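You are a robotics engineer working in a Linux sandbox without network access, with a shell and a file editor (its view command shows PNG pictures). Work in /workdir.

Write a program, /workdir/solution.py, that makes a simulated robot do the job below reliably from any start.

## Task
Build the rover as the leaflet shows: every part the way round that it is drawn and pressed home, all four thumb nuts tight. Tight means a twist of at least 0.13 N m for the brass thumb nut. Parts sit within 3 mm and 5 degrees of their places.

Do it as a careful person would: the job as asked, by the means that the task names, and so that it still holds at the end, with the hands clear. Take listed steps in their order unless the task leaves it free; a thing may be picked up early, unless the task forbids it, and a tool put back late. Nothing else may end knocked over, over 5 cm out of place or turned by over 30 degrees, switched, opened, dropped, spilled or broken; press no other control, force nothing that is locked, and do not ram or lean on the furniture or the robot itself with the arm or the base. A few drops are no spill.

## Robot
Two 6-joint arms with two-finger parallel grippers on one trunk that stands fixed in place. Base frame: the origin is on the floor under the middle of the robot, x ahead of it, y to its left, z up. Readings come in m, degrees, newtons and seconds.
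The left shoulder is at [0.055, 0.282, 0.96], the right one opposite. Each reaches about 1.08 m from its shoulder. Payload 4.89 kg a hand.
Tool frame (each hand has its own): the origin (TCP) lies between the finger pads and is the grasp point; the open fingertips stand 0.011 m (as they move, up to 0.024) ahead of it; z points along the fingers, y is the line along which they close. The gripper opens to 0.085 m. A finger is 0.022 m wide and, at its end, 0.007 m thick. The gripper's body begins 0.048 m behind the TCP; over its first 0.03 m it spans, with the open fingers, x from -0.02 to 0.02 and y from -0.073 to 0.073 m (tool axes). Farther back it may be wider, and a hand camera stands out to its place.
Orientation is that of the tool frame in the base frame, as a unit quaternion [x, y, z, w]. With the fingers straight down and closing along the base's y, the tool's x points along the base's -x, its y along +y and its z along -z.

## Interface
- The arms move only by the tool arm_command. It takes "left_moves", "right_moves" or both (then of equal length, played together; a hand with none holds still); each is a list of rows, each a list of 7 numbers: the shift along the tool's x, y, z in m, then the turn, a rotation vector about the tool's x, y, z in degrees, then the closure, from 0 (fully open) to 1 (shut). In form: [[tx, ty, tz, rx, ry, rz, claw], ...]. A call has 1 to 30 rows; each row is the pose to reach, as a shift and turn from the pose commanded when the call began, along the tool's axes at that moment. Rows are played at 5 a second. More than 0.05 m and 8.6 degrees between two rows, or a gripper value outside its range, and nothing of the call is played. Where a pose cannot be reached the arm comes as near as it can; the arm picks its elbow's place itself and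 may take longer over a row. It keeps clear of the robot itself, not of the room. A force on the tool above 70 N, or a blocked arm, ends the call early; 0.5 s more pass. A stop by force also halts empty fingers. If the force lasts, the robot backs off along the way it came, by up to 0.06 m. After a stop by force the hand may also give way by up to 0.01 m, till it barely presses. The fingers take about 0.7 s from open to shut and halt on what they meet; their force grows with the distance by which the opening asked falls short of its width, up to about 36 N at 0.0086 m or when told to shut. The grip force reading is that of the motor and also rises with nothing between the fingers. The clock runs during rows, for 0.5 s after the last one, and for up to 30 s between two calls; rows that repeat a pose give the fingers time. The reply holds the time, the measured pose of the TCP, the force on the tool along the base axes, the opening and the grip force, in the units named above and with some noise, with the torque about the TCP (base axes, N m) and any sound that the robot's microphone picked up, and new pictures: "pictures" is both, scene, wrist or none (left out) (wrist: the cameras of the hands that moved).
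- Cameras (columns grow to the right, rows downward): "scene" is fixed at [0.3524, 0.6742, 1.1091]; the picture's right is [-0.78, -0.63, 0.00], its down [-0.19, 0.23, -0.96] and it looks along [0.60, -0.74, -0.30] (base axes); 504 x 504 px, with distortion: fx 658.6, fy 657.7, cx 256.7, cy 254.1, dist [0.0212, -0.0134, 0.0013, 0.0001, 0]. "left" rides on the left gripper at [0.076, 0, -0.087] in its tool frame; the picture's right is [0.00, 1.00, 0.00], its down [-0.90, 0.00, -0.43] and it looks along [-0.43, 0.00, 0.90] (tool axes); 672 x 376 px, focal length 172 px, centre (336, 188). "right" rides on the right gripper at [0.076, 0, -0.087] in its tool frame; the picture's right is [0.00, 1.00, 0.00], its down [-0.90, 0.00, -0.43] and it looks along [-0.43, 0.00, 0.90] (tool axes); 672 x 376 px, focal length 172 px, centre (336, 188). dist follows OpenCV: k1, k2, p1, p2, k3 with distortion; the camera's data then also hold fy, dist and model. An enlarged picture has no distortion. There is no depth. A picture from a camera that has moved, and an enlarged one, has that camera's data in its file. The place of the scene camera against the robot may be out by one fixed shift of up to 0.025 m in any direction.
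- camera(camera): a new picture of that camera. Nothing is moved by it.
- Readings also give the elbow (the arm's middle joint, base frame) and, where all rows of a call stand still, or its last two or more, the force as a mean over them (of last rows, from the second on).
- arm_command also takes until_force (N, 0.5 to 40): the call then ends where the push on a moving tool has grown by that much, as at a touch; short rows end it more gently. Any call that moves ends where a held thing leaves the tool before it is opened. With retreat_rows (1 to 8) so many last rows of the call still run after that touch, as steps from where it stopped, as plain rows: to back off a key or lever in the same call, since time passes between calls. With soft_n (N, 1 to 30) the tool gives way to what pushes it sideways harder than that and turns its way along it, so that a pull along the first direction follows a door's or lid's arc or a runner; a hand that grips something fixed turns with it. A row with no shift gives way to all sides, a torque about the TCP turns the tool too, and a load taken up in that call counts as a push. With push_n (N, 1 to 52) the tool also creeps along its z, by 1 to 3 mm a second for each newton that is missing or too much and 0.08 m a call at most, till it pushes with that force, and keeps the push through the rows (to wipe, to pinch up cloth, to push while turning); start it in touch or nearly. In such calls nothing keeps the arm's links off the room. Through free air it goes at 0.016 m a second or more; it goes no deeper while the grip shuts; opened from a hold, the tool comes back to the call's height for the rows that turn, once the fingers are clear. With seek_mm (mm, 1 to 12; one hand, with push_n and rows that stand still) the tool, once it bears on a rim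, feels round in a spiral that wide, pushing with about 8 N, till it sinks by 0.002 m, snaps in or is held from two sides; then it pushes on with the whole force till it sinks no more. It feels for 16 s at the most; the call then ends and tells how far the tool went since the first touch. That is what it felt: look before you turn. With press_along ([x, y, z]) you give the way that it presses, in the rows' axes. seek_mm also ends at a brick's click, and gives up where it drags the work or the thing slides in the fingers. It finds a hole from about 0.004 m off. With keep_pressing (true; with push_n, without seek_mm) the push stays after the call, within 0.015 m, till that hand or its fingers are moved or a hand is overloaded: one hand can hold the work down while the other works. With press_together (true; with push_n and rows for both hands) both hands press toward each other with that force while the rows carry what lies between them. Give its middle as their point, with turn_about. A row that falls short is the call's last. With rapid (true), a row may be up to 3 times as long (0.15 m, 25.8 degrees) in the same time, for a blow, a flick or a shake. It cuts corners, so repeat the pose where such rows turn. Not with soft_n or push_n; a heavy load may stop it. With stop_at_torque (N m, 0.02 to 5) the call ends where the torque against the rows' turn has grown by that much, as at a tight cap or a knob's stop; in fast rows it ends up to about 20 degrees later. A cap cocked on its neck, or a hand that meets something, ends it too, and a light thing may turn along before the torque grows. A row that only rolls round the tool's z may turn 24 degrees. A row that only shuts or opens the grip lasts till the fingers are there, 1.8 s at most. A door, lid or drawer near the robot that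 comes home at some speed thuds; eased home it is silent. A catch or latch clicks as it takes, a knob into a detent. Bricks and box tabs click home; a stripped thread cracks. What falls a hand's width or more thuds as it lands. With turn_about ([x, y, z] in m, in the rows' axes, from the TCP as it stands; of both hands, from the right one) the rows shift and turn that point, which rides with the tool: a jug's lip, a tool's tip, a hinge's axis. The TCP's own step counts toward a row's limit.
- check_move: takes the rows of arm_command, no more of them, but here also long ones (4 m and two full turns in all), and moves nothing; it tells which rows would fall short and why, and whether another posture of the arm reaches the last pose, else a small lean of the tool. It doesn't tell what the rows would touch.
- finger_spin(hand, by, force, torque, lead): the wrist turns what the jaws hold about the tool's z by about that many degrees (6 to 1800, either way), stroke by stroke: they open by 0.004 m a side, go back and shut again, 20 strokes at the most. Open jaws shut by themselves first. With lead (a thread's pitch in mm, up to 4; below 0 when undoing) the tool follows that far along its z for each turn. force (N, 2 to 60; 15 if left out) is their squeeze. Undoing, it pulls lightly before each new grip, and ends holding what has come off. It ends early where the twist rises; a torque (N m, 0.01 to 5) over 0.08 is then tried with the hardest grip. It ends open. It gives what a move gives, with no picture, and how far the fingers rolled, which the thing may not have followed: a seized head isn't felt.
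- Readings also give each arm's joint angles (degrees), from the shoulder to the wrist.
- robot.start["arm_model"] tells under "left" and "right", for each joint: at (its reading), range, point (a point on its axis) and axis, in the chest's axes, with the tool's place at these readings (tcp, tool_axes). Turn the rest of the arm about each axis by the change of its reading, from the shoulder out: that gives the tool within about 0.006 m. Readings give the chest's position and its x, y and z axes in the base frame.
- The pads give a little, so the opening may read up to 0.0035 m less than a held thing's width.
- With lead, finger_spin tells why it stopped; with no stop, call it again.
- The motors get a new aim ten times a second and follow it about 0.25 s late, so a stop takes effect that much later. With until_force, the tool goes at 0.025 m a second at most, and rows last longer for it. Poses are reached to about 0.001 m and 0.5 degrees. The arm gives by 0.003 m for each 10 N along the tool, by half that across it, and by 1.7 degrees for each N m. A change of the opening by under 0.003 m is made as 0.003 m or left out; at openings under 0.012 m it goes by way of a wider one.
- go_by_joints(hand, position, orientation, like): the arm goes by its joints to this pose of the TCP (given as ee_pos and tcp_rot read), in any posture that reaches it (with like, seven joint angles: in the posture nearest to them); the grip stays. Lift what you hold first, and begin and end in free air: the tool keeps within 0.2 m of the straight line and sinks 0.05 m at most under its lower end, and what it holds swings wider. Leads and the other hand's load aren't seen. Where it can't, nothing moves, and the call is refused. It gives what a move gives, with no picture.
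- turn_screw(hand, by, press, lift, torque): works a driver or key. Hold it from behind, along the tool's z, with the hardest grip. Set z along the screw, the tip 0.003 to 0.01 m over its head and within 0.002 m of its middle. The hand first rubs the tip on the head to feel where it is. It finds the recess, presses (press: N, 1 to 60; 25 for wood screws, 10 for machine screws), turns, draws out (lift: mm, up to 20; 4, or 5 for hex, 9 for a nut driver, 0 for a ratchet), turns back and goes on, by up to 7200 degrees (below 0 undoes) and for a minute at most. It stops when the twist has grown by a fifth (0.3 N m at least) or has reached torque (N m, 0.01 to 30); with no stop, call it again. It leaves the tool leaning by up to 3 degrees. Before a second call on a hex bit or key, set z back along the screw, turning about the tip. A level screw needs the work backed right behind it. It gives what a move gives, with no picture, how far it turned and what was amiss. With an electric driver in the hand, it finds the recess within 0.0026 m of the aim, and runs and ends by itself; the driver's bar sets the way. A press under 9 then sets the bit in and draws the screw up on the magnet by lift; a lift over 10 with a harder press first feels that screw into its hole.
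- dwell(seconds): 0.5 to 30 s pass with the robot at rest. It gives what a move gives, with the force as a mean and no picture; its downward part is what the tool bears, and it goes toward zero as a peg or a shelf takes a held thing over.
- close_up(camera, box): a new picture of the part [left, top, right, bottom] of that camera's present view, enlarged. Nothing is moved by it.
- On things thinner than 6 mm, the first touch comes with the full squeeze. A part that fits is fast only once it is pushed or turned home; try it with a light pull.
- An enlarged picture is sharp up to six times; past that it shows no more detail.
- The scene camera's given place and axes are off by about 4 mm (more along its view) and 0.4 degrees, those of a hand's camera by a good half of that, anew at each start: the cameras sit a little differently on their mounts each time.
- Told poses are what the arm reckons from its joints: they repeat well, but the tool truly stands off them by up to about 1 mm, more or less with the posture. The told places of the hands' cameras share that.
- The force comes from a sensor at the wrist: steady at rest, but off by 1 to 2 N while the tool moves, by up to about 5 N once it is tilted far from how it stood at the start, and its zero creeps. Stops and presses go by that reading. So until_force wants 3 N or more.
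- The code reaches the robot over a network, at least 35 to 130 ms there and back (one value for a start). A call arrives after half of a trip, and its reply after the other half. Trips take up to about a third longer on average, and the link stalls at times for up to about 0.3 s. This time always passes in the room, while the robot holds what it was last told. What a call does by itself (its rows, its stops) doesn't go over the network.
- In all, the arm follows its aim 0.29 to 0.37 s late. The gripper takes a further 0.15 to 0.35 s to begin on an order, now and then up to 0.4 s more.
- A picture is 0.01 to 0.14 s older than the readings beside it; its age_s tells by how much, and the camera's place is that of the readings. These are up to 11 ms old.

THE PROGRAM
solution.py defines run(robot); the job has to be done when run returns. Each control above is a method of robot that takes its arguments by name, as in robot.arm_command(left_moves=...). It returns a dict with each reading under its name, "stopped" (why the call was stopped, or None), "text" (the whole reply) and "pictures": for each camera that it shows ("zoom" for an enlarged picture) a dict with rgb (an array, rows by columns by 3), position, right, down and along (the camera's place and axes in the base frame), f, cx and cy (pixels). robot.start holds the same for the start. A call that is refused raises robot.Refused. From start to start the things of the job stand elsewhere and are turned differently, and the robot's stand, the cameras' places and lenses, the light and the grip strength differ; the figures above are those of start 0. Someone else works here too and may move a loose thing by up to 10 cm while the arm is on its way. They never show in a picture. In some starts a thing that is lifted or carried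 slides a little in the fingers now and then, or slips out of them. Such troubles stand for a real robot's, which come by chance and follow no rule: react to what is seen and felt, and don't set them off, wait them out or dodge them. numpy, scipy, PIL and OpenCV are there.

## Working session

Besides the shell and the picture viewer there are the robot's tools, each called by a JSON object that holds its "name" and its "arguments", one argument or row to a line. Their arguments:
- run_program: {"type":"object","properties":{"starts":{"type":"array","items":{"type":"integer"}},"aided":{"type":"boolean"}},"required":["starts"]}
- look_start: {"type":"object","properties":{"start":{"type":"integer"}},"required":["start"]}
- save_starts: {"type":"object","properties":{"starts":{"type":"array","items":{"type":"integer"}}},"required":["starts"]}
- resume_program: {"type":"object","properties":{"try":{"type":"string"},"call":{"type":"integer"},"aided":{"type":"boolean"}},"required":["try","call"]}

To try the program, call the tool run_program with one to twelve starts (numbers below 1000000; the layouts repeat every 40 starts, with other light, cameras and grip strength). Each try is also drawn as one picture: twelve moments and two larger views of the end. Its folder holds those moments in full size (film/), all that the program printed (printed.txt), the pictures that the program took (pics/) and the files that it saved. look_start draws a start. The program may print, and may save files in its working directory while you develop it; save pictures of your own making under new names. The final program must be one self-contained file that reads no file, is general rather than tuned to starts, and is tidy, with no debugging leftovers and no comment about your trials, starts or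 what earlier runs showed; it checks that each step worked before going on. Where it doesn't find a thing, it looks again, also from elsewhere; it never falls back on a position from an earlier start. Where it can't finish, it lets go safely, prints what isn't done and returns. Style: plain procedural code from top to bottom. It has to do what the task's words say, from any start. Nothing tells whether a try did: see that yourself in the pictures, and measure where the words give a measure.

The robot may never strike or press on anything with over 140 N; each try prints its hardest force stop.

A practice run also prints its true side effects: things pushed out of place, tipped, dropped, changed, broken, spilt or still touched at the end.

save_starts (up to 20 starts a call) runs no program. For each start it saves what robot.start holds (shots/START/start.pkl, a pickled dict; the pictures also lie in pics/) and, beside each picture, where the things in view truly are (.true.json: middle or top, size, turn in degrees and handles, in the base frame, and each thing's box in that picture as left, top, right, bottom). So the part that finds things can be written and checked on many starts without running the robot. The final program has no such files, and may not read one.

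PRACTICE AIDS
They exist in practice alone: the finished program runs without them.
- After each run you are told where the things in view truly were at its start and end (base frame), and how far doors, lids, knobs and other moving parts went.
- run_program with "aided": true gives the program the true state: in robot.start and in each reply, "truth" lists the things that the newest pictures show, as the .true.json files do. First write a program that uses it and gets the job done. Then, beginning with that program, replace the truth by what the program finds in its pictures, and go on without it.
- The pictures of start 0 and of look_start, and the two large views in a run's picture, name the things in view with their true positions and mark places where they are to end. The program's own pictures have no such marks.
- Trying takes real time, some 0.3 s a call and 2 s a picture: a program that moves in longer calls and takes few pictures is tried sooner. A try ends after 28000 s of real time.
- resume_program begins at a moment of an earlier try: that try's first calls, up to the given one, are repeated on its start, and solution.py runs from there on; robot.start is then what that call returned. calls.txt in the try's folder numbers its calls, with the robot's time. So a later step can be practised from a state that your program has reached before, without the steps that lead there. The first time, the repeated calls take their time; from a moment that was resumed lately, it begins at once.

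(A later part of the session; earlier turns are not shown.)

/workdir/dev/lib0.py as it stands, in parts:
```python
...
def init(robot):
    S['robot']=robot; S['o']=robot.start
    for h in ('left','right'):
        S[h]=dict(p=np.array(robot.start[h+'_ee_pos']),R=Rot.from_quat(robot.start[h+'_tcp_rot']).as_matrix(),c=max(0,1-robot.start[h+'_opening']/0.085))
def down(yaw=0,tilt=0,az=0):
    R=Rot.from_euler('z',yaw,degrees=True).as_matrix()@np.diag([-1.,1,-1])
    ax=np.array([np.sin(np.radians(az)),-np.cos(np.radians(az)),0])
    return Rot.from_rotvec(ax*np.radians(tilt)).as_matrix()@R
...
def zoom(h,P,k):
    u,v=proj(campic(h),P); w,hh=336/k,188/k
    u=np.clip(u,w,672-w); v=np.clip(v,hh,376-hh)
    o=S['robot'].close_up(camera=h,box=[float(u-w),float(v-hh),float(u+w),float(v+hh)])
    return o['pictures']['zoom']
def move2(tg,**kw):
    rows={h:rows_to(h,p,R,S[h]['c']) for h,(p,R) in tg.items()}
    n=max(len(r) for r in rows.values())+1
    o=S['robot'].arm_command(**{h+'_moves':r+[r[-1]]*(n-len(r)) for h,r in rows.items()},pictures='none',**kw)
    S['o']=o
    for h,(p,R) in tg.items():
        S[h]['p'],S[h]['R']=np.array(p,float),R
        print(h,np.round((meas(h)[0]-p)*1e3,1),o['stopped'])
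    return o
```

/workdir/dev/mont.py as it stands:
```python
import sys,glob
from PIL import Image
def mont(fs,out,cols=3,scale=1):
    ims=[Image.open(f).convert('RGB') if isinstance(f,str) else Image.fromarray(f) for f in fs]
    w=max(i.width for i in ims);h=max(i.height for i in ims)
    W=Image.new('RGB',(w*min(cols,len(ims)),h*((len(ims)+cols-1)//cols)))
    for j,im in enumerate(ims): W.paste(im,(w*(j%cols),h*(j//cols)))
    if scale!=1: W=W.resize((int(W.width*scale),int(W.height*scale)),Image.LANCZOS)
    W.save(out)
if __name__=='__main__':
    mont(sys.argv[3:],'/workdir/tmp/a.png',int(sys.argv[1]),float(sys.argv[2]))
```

View /workdir/tmp/a.png

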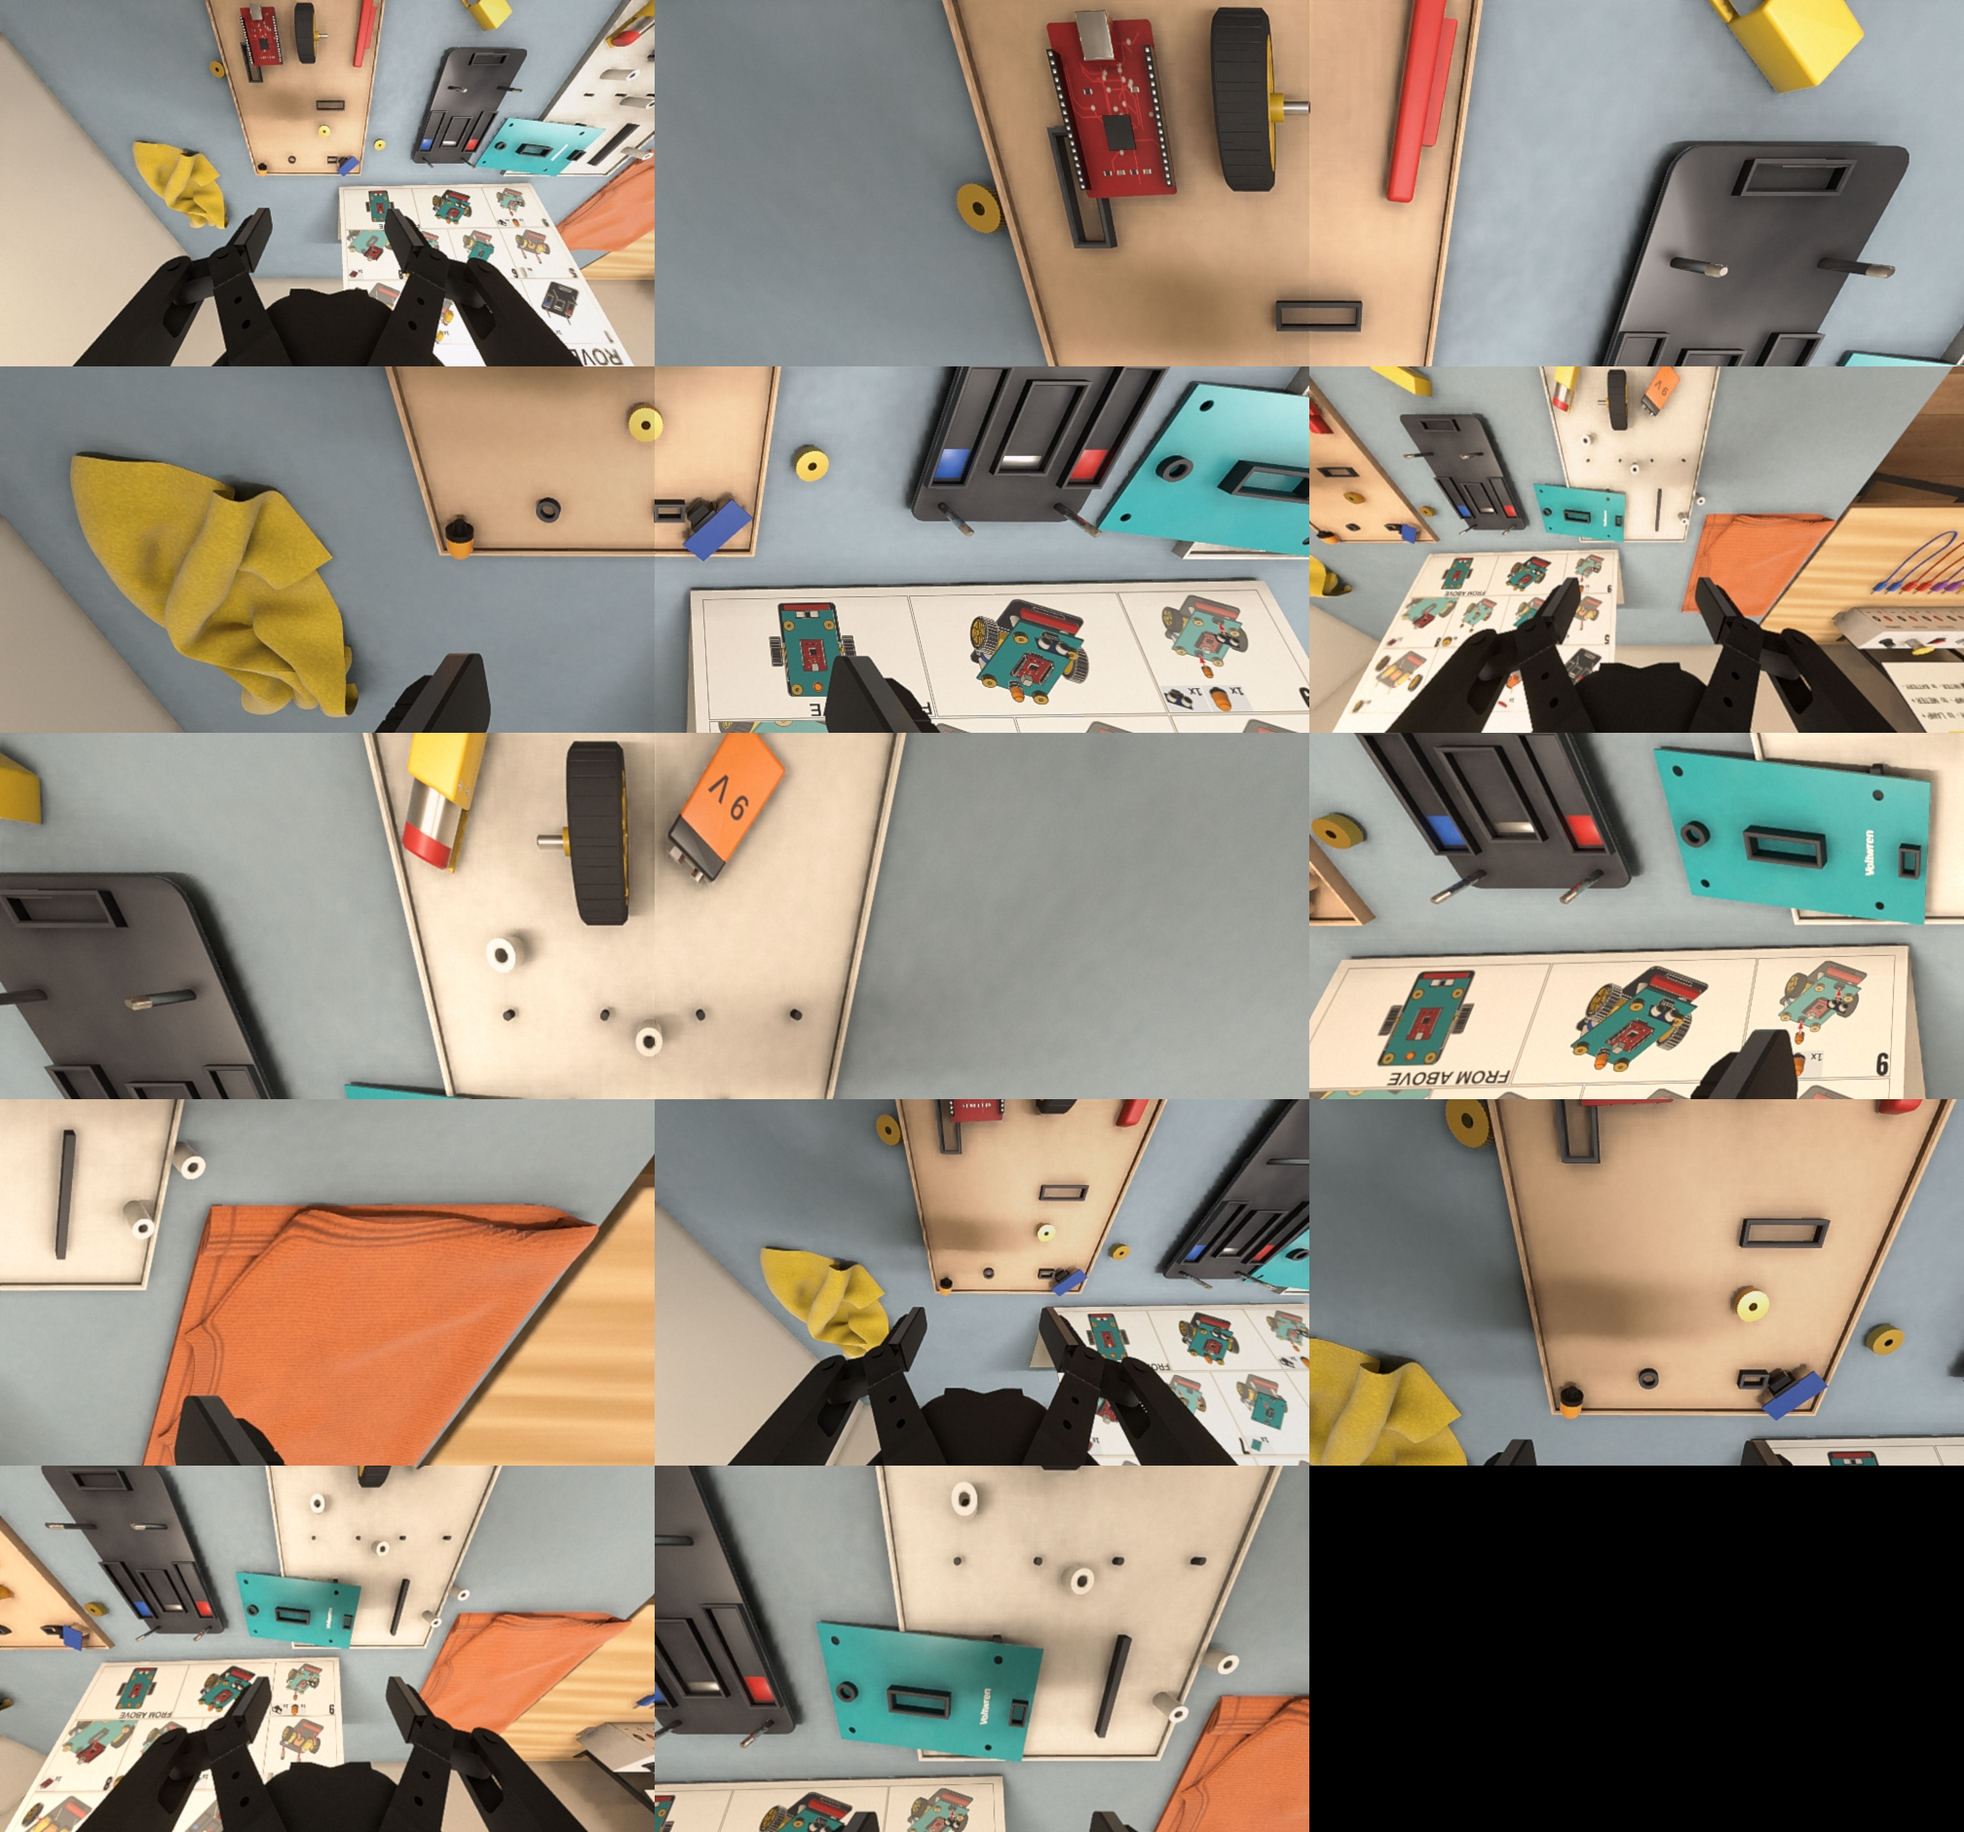

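```bash
cd /workdir; cat > dev/kin0.py <<'E'
import numpy as np
def unit(v): return np.asarray(v,float)/np.linalg.norm(v)
def ik(hand,p,R):
    s=1.0 if hand=='left' else -1.0
    base=np.array([0.06,0.42*s,0.96])
    z=R[:,2]
    w=np.asarray(p)-0.242*z-base
    r=np.hypot(w[0],w[1])
    az=np.arctan2(w[1],w[0])+s*np.arcsin(min(1,0.134/r))
    f=np.array([np.cos(az),np.sin(az),0]); n=np.array([-f[1],f[0],0])
    u=np.cross(z,n); su=np.linalg.norm(u); u=u/su
    a=w-0.1*u
    hx,hz=a@f,a[2]
    d=np.hypot(hx,hz)
    c=(d*d-0.4254**2-0.392**2)/(2*0.4254*0.392)
    if c>1: return None,d
    el=np.arccos(c)
    sh=np.pi/2-np.arctan2(hz,hx)-np.arctan2(0.392*np.sin(el),0.4254+0.392*np.cos(el))
    w1=np.arctan2(u[2],u@f)+sh+el
    w2=np.arccos(s*(z@n))
    y0=np.cross(z,-u)
    w3=s*np.arctan2(np.cross(y0,R[:,1])@(-z),y0@R[:,1])
    return np.degrees([-s*az,sh,el,w1,w2,w3]),d
if __name__=='__main__':
    D=np.diag([-1.,1,-1])
    print(ik('left',[0.5778,0.2663,1.082],D),[2.2, 4.8, 0.0, 93.9, 98.7, 90.0, 2.2])
    print(ik('right',[0.8498,-0.2204,0.9302],D),[4.7, 48.5, 0.0, 51.8, 100.2, 90.0, 4.7])
    print(ik('left',[0.8399, 0.0296, 0.8499],D),[17.8, 62.1, 0.0, 37.7, 99.8, 90.0, 17.8])
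E
python3 dev/kin0.py
cat dev/lib0.py > solution.py; sed '/__main__/,$d' dev/kin0.py >> solution.py; cat >> solution.py <<'E'
def station(h,c,yaw):
    s=1 if h=='left' else -1
    for k in range(30):
        cc=np.array(c)-[0.005*k,0,0]
        R=down(yaw,min(12,1.2*k),0)
        p=cc-R@[0.076,0,-0.087]
        q,d=ik(h,p,R)
        if d<0.80: return p,R
def run(robot):
    init(robot)
    t0=time.time()
    T=robot.start['truth']
    w=sorted([t['centre'] for t in T if t['name']=='rover wheel'],key=lambda c:c[1])
    x=w[0][0]; yc=w[0][1]+0.238
    out=[]
    move2({'right':([0.70,-0.2,1.12],down(0,15)),'left':([0.70,0.2,1.12],down(0,15))})
    for h in ('right','left'):
        robot.close_up(camera=h,box=[112,0,560,251])
    for a,b in ((-0.40,0.10),(-0.25,0.25),(-0.10,0.40)):
        o=move2({'right':station('right',[x+0.09,yc+a,1.07],90),'left':station('left',[x+0.09,yc+b,1.07],-90)})
        for h in ('right','left'):
            out.append((h,o[h+'_joint angles'],o[h+'_ee_pos'],o[h+'_tcp_rot']))
            for u in (144,336):
                for v in (0,107):
                    robot.close_up(camera=h,box=[u,v,u+192,v+107])
    out.append(time.time()-t0)
    pickle.dump(out,open('log.pkl','wb'))
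E
sed -i "s/        print(h,np.round((meas(h)\[0\]-p)\*1e3,1),o\['stopped'\])/        if o['stopped'] or np.linalg.norm(meas(h)[0]-p)>0.003: print(h,np.round((meas(h)[0]-p)*1e3,1),o['stopped'])/" solution.py dev/lib0.py
```

```text
(array([ 2.16819251,  4.83369038, 93.95397615, 98.78766653, 90.        ,
        2.16819251]), np.float64(0.5582398076964221)) [2.2, 4.8, 0.0, 93.9, 98.7, 90.0, 2.2]
(array([  4.71524444,  48.36041629,  51.99358109, 100.35399738,
        90.        ,   4.71524444]), np.float64(0.7348401709659258)) [4.7, 48.5, 0.0, 51.8, 100.2, 90.0, 4.7]
(array([17.75343413, 62.02260971, 37.91726929, 99.939879  , 90.        ,
       17.75343413]), np.float64(0.7731349636941565)) [17.8, 62.1, 0.0, 37.7, 99.8, 90.0, 17.8]
```

{"name": "run_program", "arguments": {
  "starts": [0,1,2,3],
  "aided": true
}}

```text
start 0: the program ran to its end; ended at 12 s after 30 calls; force stops 0; side effects: none; picture: runs/006_start0/film.png
truly, at the start (base frame, m): rover chassis middle [0.879, -0.015, 0.767], turned -172.0 degrees; orange nine volt battery middle [0.783, 0.331, 0.753], turned 87.0 degrees; white spacer middle [0.871, 0.236, 0.759], turned 122.0 degrees; white spacer middle [0.842, 0.328, 0.759], turned 159.0 degrees; white spacer middle [0.805, 0.277, 0.759], turned -19.0 degrees; white spacer middle [0.95, 0.143, 0.759], turned -139.0 degrees; teal deck middle [0.957, 0.248, 0.764], turned 0.0 degrees; red-ended gear motor middle [0.807, 0.162, 0.756], turned -90.0 degrees; rover wheel middle [0.807, 0.218, 0.773], turned -93.0 degrees; blue-ended gear motor middle [0.761, -0.077, 0.751], turned 118.0 degrees; rover wheel middle [0.807, -0.258, 0.773], turned -89.0 degrees; red bumper middle [0.864, -0.2, 0.752], turned 15.0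 degrees; brass thumb nut middle [0.958, -0.181, 0.751], turned 72.0 degrees; brass thumb nut middle [0.956, -0.251, 0.75], turned -18.0 degrees; brass thumb nut middle [0.771, -0.36, 0.75], turned -12.0 degrees; brass thumb nut middle [0.912, -0.38, 0.751], turned -166.0 degrees
truly, at the end (base frame, m): rover chassis middle [0.879, -0.015, 0.767], turned -172.0 degrees; orange nine volt battery middle [0.783, 0.331, 0.753], turned 87.0 degrees; white spacer middle [0.871, 0.236, 0.759], turned 122.0 degrees; white spacer middle [0.842, 0.328, 0.759], turned 159.0 degrees; white spacer middle [0.805, 0.277, 0.759], turned -19.0 degrees; white spacer middle [0.95, 0.143, 0.759], turned -139.0 degrees; teal deck middle [0.957, 0.248, 0.764], turned 0.0 degrees; red-ended gear motor middle [0.807, 0.162, 0.756], turned -90.0 degrees; rover wheel middle [0.807, 0.218, 0.773], turned -93.0 degrees; blue-ended gear motor middle [0.761, -0.077, 0.751], turned 118.0 degrees; rover wheel middle [0.807, -0.258, 0.773], turned -89.0 degrees; red bumper middle [0.864, -0.2, 0.752], turned 15.0 degrees; brass thumb nut middle [0.958, -0.181, 0.751], turned 72.0 degrees; brass thumb nut middle [0.956, -0.251, 0.75], turned -18.0 degrees; brass thumb nut middle [0.771, -0.36, 0.75], turned -12.0 degrees; brass thumb nut middle [0.912, -0.38, 0.751], turned -166.0 degrees

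start 1: the program ran to its end; ended at 11 s after 30 calls; force stops 0; side effects: none; picture: runs/006_start1/film.png
truly, at the start (base frame, m): rover chassis middle [0.805, 0.08, 0.767], turned -90.0 degrees; orange nine volt battery middle [0.695, 0.376, 0.753], turned -128.0 degrees; white spacer middle [0.867, 0.433, 0.759], turned 177.0 degrees; white spacer middle [0.746, 0.278, 0.759], turned -155.0 degrees; white spacer middle [0.832, 0.456, 0.754], turned -135.0 degrees; white spacer middle [0.782, 0.345, 0.759], turned -20.0 degrees; teal deck middle [0.863, 0.246, 0.759], turned 175.0 degrees; red-ended gear motor middle [0.682, 0.262, 0.756], turned -118.0 degrees; rover wheel middle [0.707, 0.318, 0.773], turned -92.0 degrees; blue-ended gear motor middle [0.673, 0.05, 0.751], turned 147.0 degrees; rover wheel middle [0.707, -0.158, 0.773], turned -89.0 degrees; red bumper middle [0.697, -0.091, 0.752], turned -5.0 degrees; brass thumb nut middle [0.831, -0.145, 0.75], turned -166.0 degrees; brass thumb nut middle [0.858, -0.042, 0.745], turned -169.0 degrees; brass thumb nut middle [0.742, -0.301, 0.745], turned -33.0 degrees; brass thumb nut middle [0.609, -0.263, 0.745], turned 103.0 degrees
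truly, at the end (base frame, m): rover chassis middle [0.805, 0.08, 0.767], turned -90.0 degrees; orange nine volt battery middle [0.695, 0.376, 0.753], turned -128.0 degrees; white spacer middle [0.867, 0.433, 0.759], turned 177.0 degrees; white spacer middle [0.746, 0.278, 0.759], turned -155.0 degrees; white spacer middle [0.832, 0.456, 0.754], turned -135.0 degrees; white spacer middle [0.782, 0.345, 0.759], turned -20.0 degrees; teal deck middle [0.863, 0.246, 0.759], turned 175.0 degrees; red-ended gear motor middle [0.682, 0.262, 0.756], turned -118.0 degrees; rover wheel middle [0.707, 0.318, 0.773], turned -92.0 degrees; blue-ended gear motor middle [0.673, 0.05, 0.751], turned 147.0 degrees; rover wheel middle [0.707, -0.158, 0.773], turned -89.0 degrees; red bumper middle [0.697, -0.091, 0.752], turned -5.0 degrees; brass thumb nut middle [0.831, -0.145, 0.75], turned -166.0 degrees; brass thumb nut middle [0.858, -0.042, 0.745], turned -169.0 degrees; brass thumb nut middle [0.742, -0.301, 0.745], turned -33.0 degrees; brass thumb nut middle [0.609, -0.263, 0.745], turned 103.0 degrees

start 2: the program ran to its end; ended at 11 s after 30 calls; force stops 0; side effects: none; picture: runs/006_start2/film.png
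truly, at the start (base frame, m): rover chassis middle [0.777, 0.119, 0.767], turned 103.0 degrees; orange nine volt battery middle [0.747, 0.414, 0.753], turned -147.0 degrees; white spacer middle [0.804, 0.365, 0.759], turned -108.0 degrees; white spacer middle [0.683, 0.425, 0.754], turned 12.0 degrees; white spacer middle [0.943, 0.22, 0.754], turned 139.0 degrees; white spacer middle [0.838, 0.435, 0.759], turned 176.0 degrees; teal deck middle [0.907, 0.348, 0.764], turned 0.0 degrees; red-ended gear motor middle [0.757, 0.262, 0.756], turned -90.0 degrees; rover wheel middle [0.757, 0.318, 0.773], turned -92.0 degrees; blue-ended gear motor middle [0.778, -0.114, 0.756], turned -90.0 degrees; rover wheel middle [0.778, -0.17, 0.773], turned -87.0 degrees; red bumper middle [0.861, -0.147, 0.756], turned -90.0 degrees; brass thumb nut middle [0.97, -0.049, 0.745], turned 83.0 degrees; brass thumb nut middle [0.764, -0.041, 0.745], turned 156.0 degrees; brass thumb nut middle [0.741, -0.251, 0.75], turned -99.0 degrees; brass thumb nut middle [0.972, -0.263, 0.75], turned -30.0 degrees
truly, at the end (base frame, m): rover chassis middle [0.777, 0.119, 0.767], turned 103.0 degrees; orange nine volt battery middle [0.747, 0.414, 0.753], turned -147.0 degrees; white spacer middle [0.804, 0.365, 0.759], turned -108.0 degrees; white spacer middle [0.683, 0.425, 0.754], turned 12.0 degrees; white spacer middle [0.943, 0.22, 0.754], turned 139.0 degrees; white spacer middle [0.838, 0.435, 0.759], turned 176.0 degrees; teal deck middle [0.907, 0.348, 0.764], turned 0.0 degrees; red-ended gear motor middle [0.757, 0.262, 0.756], turned -90.0 degrees; rover wheel middle [0.757, 0.318, 0.773], turned -92.0 degrees; blue-ended gear motor middle [0.778, -0.114, 0.756], turned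 -90.0 degrees; rover wheel middle [0.778, -0.17, 0.773], turned -87.0 degrees; red bumper middle [0.861, -0.147, 0.756], turned -90.0 degrees; brass thumb nut middle [0.97, -0.049, 0.745], turned 83.0 degrees; brass thumb nut middle [0.764, -0.041, 0.745], turned 156.0 degrees; brass thumb nut middle [0.741, -0.251, 0.75], turned -99.0 degrees; brass thumb nut middle [0.972, -0.263, 0.75], turned -30.0 degrees

start 3: the program ran to its end; ended at 11 s after 30 calls; force stops 0; side effects: none; picture: runs/006_start3/film.png
truly, at the start (base frame, m): rover chassis middle [0.777, 0.023, 0.767], turned -77.0 degrees; orange nine volt battery middle [0.763, 0.377, 0.753], turned -78.0 degrees; white spacer middle [0.821, 0.27, 0.759], turned 125.0 degrees; white spacer middle [0.985, 0.243, 0.754], turned 73.0 degrees; white spacer middle [0.925, 0.253, 0.759], turned -139.0 degrees; white spacer middle [0.738, 0.434, 0.759], turned -96.0 degrees; teal deck middle [0.905, 0.356, 0.764], turned 1.0 degrees; red-ended gear motor middle [0.756, 0.268, 0.756], turned -89.0 degrees; rover wheel middle [0.755, 0.324, 0.773], turned -91.0 degrees; blue-ended gear motor middle [0.757, -0.102, 0.756], turned -90.0 degrees; rover wheel middle [0.757, -0.158, 0.773], turned -89.0 degrees; red bumper middle [0.84, -0.135, 0.756], turned -90.0 degrees; brass thumb nut middle [0.919, -0.121, 0.75], turned 126.0 degrees; brass thumb nut middle [0.887, -0.154, 0.75], turned -90.0 degrees; brass thumb nut middle [0.887, -0.206, 0.75], turned -90.0 degrees; brass thumb nut middle [0.857, -0.299, 0.748], turned 176.0 degrees
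truly, at the end (base frame, m): rover chassis middle [0.777, 0.023, 0.767], turned -77.0 degrees; orange nine volt battery middle [0.763, 0.377, 0.753], turned -78.0 degrees; white spacer middle [0.821, 0.27, 0.759], turned 125.0 degrees; white spacer middle [0.985, 0.243, 0.754], turned 73.0 degrees; white spacer middle [0.925, 0.253, 0.759], turned -139.0 degrees; white spacer middle [0.738, 0.434, 0.759], turned -96.0 degrees; teal deck middle [0.905, 0.356, 0.764], turned 1.0 degrees; red-ended gear motor middle [0.756, 0.268, 0.756], turned -89.0 degrees; rover wheel middle [0.755, 0.324, 0.773], turned -91.0 degrees; blue-ended gear motor middle [0.757, -0.102, 0.756], turned -90.0 degrees; rover wheel middle [0.757, -0.158, 0.773], turned -89.0 degrees; red bumper middle [0.84, -0.135, 0.756], turned -90.0 degrees; brass thumb nut middle [0.919, -0.121, 0.75], turned 126.0 degrees; brass thumb nut middle [0.887, -0.154, 0.75], turned -90.0 degrees; brass thumb nut middle [0.887, -0.206, 0.75], turned -90.0 degrees; brass thumb nut middle [0.857, -0.299, 0.748], turned 176.0 degrees
```

```bash
cd /workdir; python3 -c "
import pickle,glob,sys
sys.path.insert(0,'dev')
from kin0 import *
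from scipy.spatial.transform import Rotation as Rot
for f in glob.glob('runs/006*/log.pkl'):
    o=pickle.load(open(f,'rb')); print(o[-1])
for h,q,p,r in o[:-1]: print(h,q,np.round(ik(h,p,Rot.from_quat(r).as_matrix())[0],1))
"; cat runs/006_start0/pics/00[3456]_zoom.json
```

```text
34.49197864532471
34.56126570701599
33.717353105545044
32.2608003616333
right [3.2, 37.9, 0.0, 62.4, 100.0, 89.9, -86.8] [  3.2  37.8  62.6 100.1  90.1 -86.8]
left [13.6, 44.9, 0.0, 50.3, 95.2, 90.2, -76.2] [ 13.6  44.9  50.4  95.3  89.8 -76.2]
right [14.3, 45.8, 0.0, 48.8, 94.3, 89.9, -75.7] [ 14.3  45.8  48.8  94.2  90.1 -75.7]
left [2.5, 37.3, 0.0, 63.4, 100.8, 89.9, -87.4] [  2.5  37.2  63.5 100.8  90.1 -87.4]
right [24.5, 58.7, 0.0, 25.5, 86.3, 90.9, -65.3] [ 24.5  58.5  25.7  86.4  89.1 -65.3]
left [-9.3, 34.6, 0.0, 67.9, 102.6, 90.0, -99.2] [ -9.3  34.6  67.9 102.6  90.1 -99.1]
{"position": [0.6047, 0.2001, 1.1839], "right": [-0.0018, 1.0, -0.0021], "down": [0.7602, 0.0027, 0.6496], "along": [0.6497, -0.0004, -0.7602], "f": 257.1, "cx": 336.0, "cy": 281.6, "age_s": 0.046}{"position": [0.8964, -0.4207, 1.0703], "right": [-1.0, 0.0006, -0.0022], "down": [-0.0004, 0.902, 0.4317], "along": [0.0022, 0.4317, -0.902], "f": 600.7, "cx": 672.0, "cy": 658.0, "age_s": 0.025}
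```

```bash
cd /workdir; sed -i 's/w2=np.arccos(s\*(z@n))/w2=np.arccos(-s*(z@n))/' dev/kin0.py; cat > dev/data.py <<'E'
import json,glob,numpy as np,sys
from PIL import Image
sys.path.insert(0,'/workdir')
def load(f):
    d=json.load(open(f[:-4]+'.json'))
    for k in ('position','right','down','along'): d[k]=np.array(d[k])
    d['rgb']=np.array(Image.open(f).convert('RGB'))
    return d
def stitch(ts):
    cx=max(t['cx'] for t in ts); cy=max(t['cy'] for t in ts)
    offs=[(int(round(cx-t['cx'])),int(round(cy-t['cy']))) for t in ts]
    W=max(o[0] for o in offs)+672;H=max(o[1] for o in offs)+376
    im=np.zeros((H,W,3),np.uint8)
    for (u,v),t in zip(offs,ts): im[v:v+376,u:u+672]=t['rgb']
    d=dict(ts[0]); d.update(rgb=im,cx=cx,cy=cy); return d
def survey(i):
    run=[r for r in sorted(glob.glob(f'/workdir/runs/*_start{i}')) if 6<=int(r.split('/')[-1][:3])<=9][0]
    fs=sorted(glob.glob(run+'/pics/*zoom.png'))
    ps=[load(f) for f in fs]
    return ps[:2],[stitch(ps[2+4*k:6+4*k]) for k in range(6)]
E
python3 -c "
import sys; sys.path.insert(0,'dev')
from data import *; from mont import mont
h,s=survey(0)
print([(t['f'],t['cx'],t['cy']) for t in [load(f) for f in sorted(glob.glob('runs/006_start0/pics/*zoom.png'))[2:6]]])
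mont([t['rgb'] for t in s],'tmp/a.png',2,0.6)"
```

```text
[(600.7, 672.0, 658.0), (600.7, 672.0, 284.2), (600.7, 0.0, 658.0), (600.7, 0.0, 284.2)]
```

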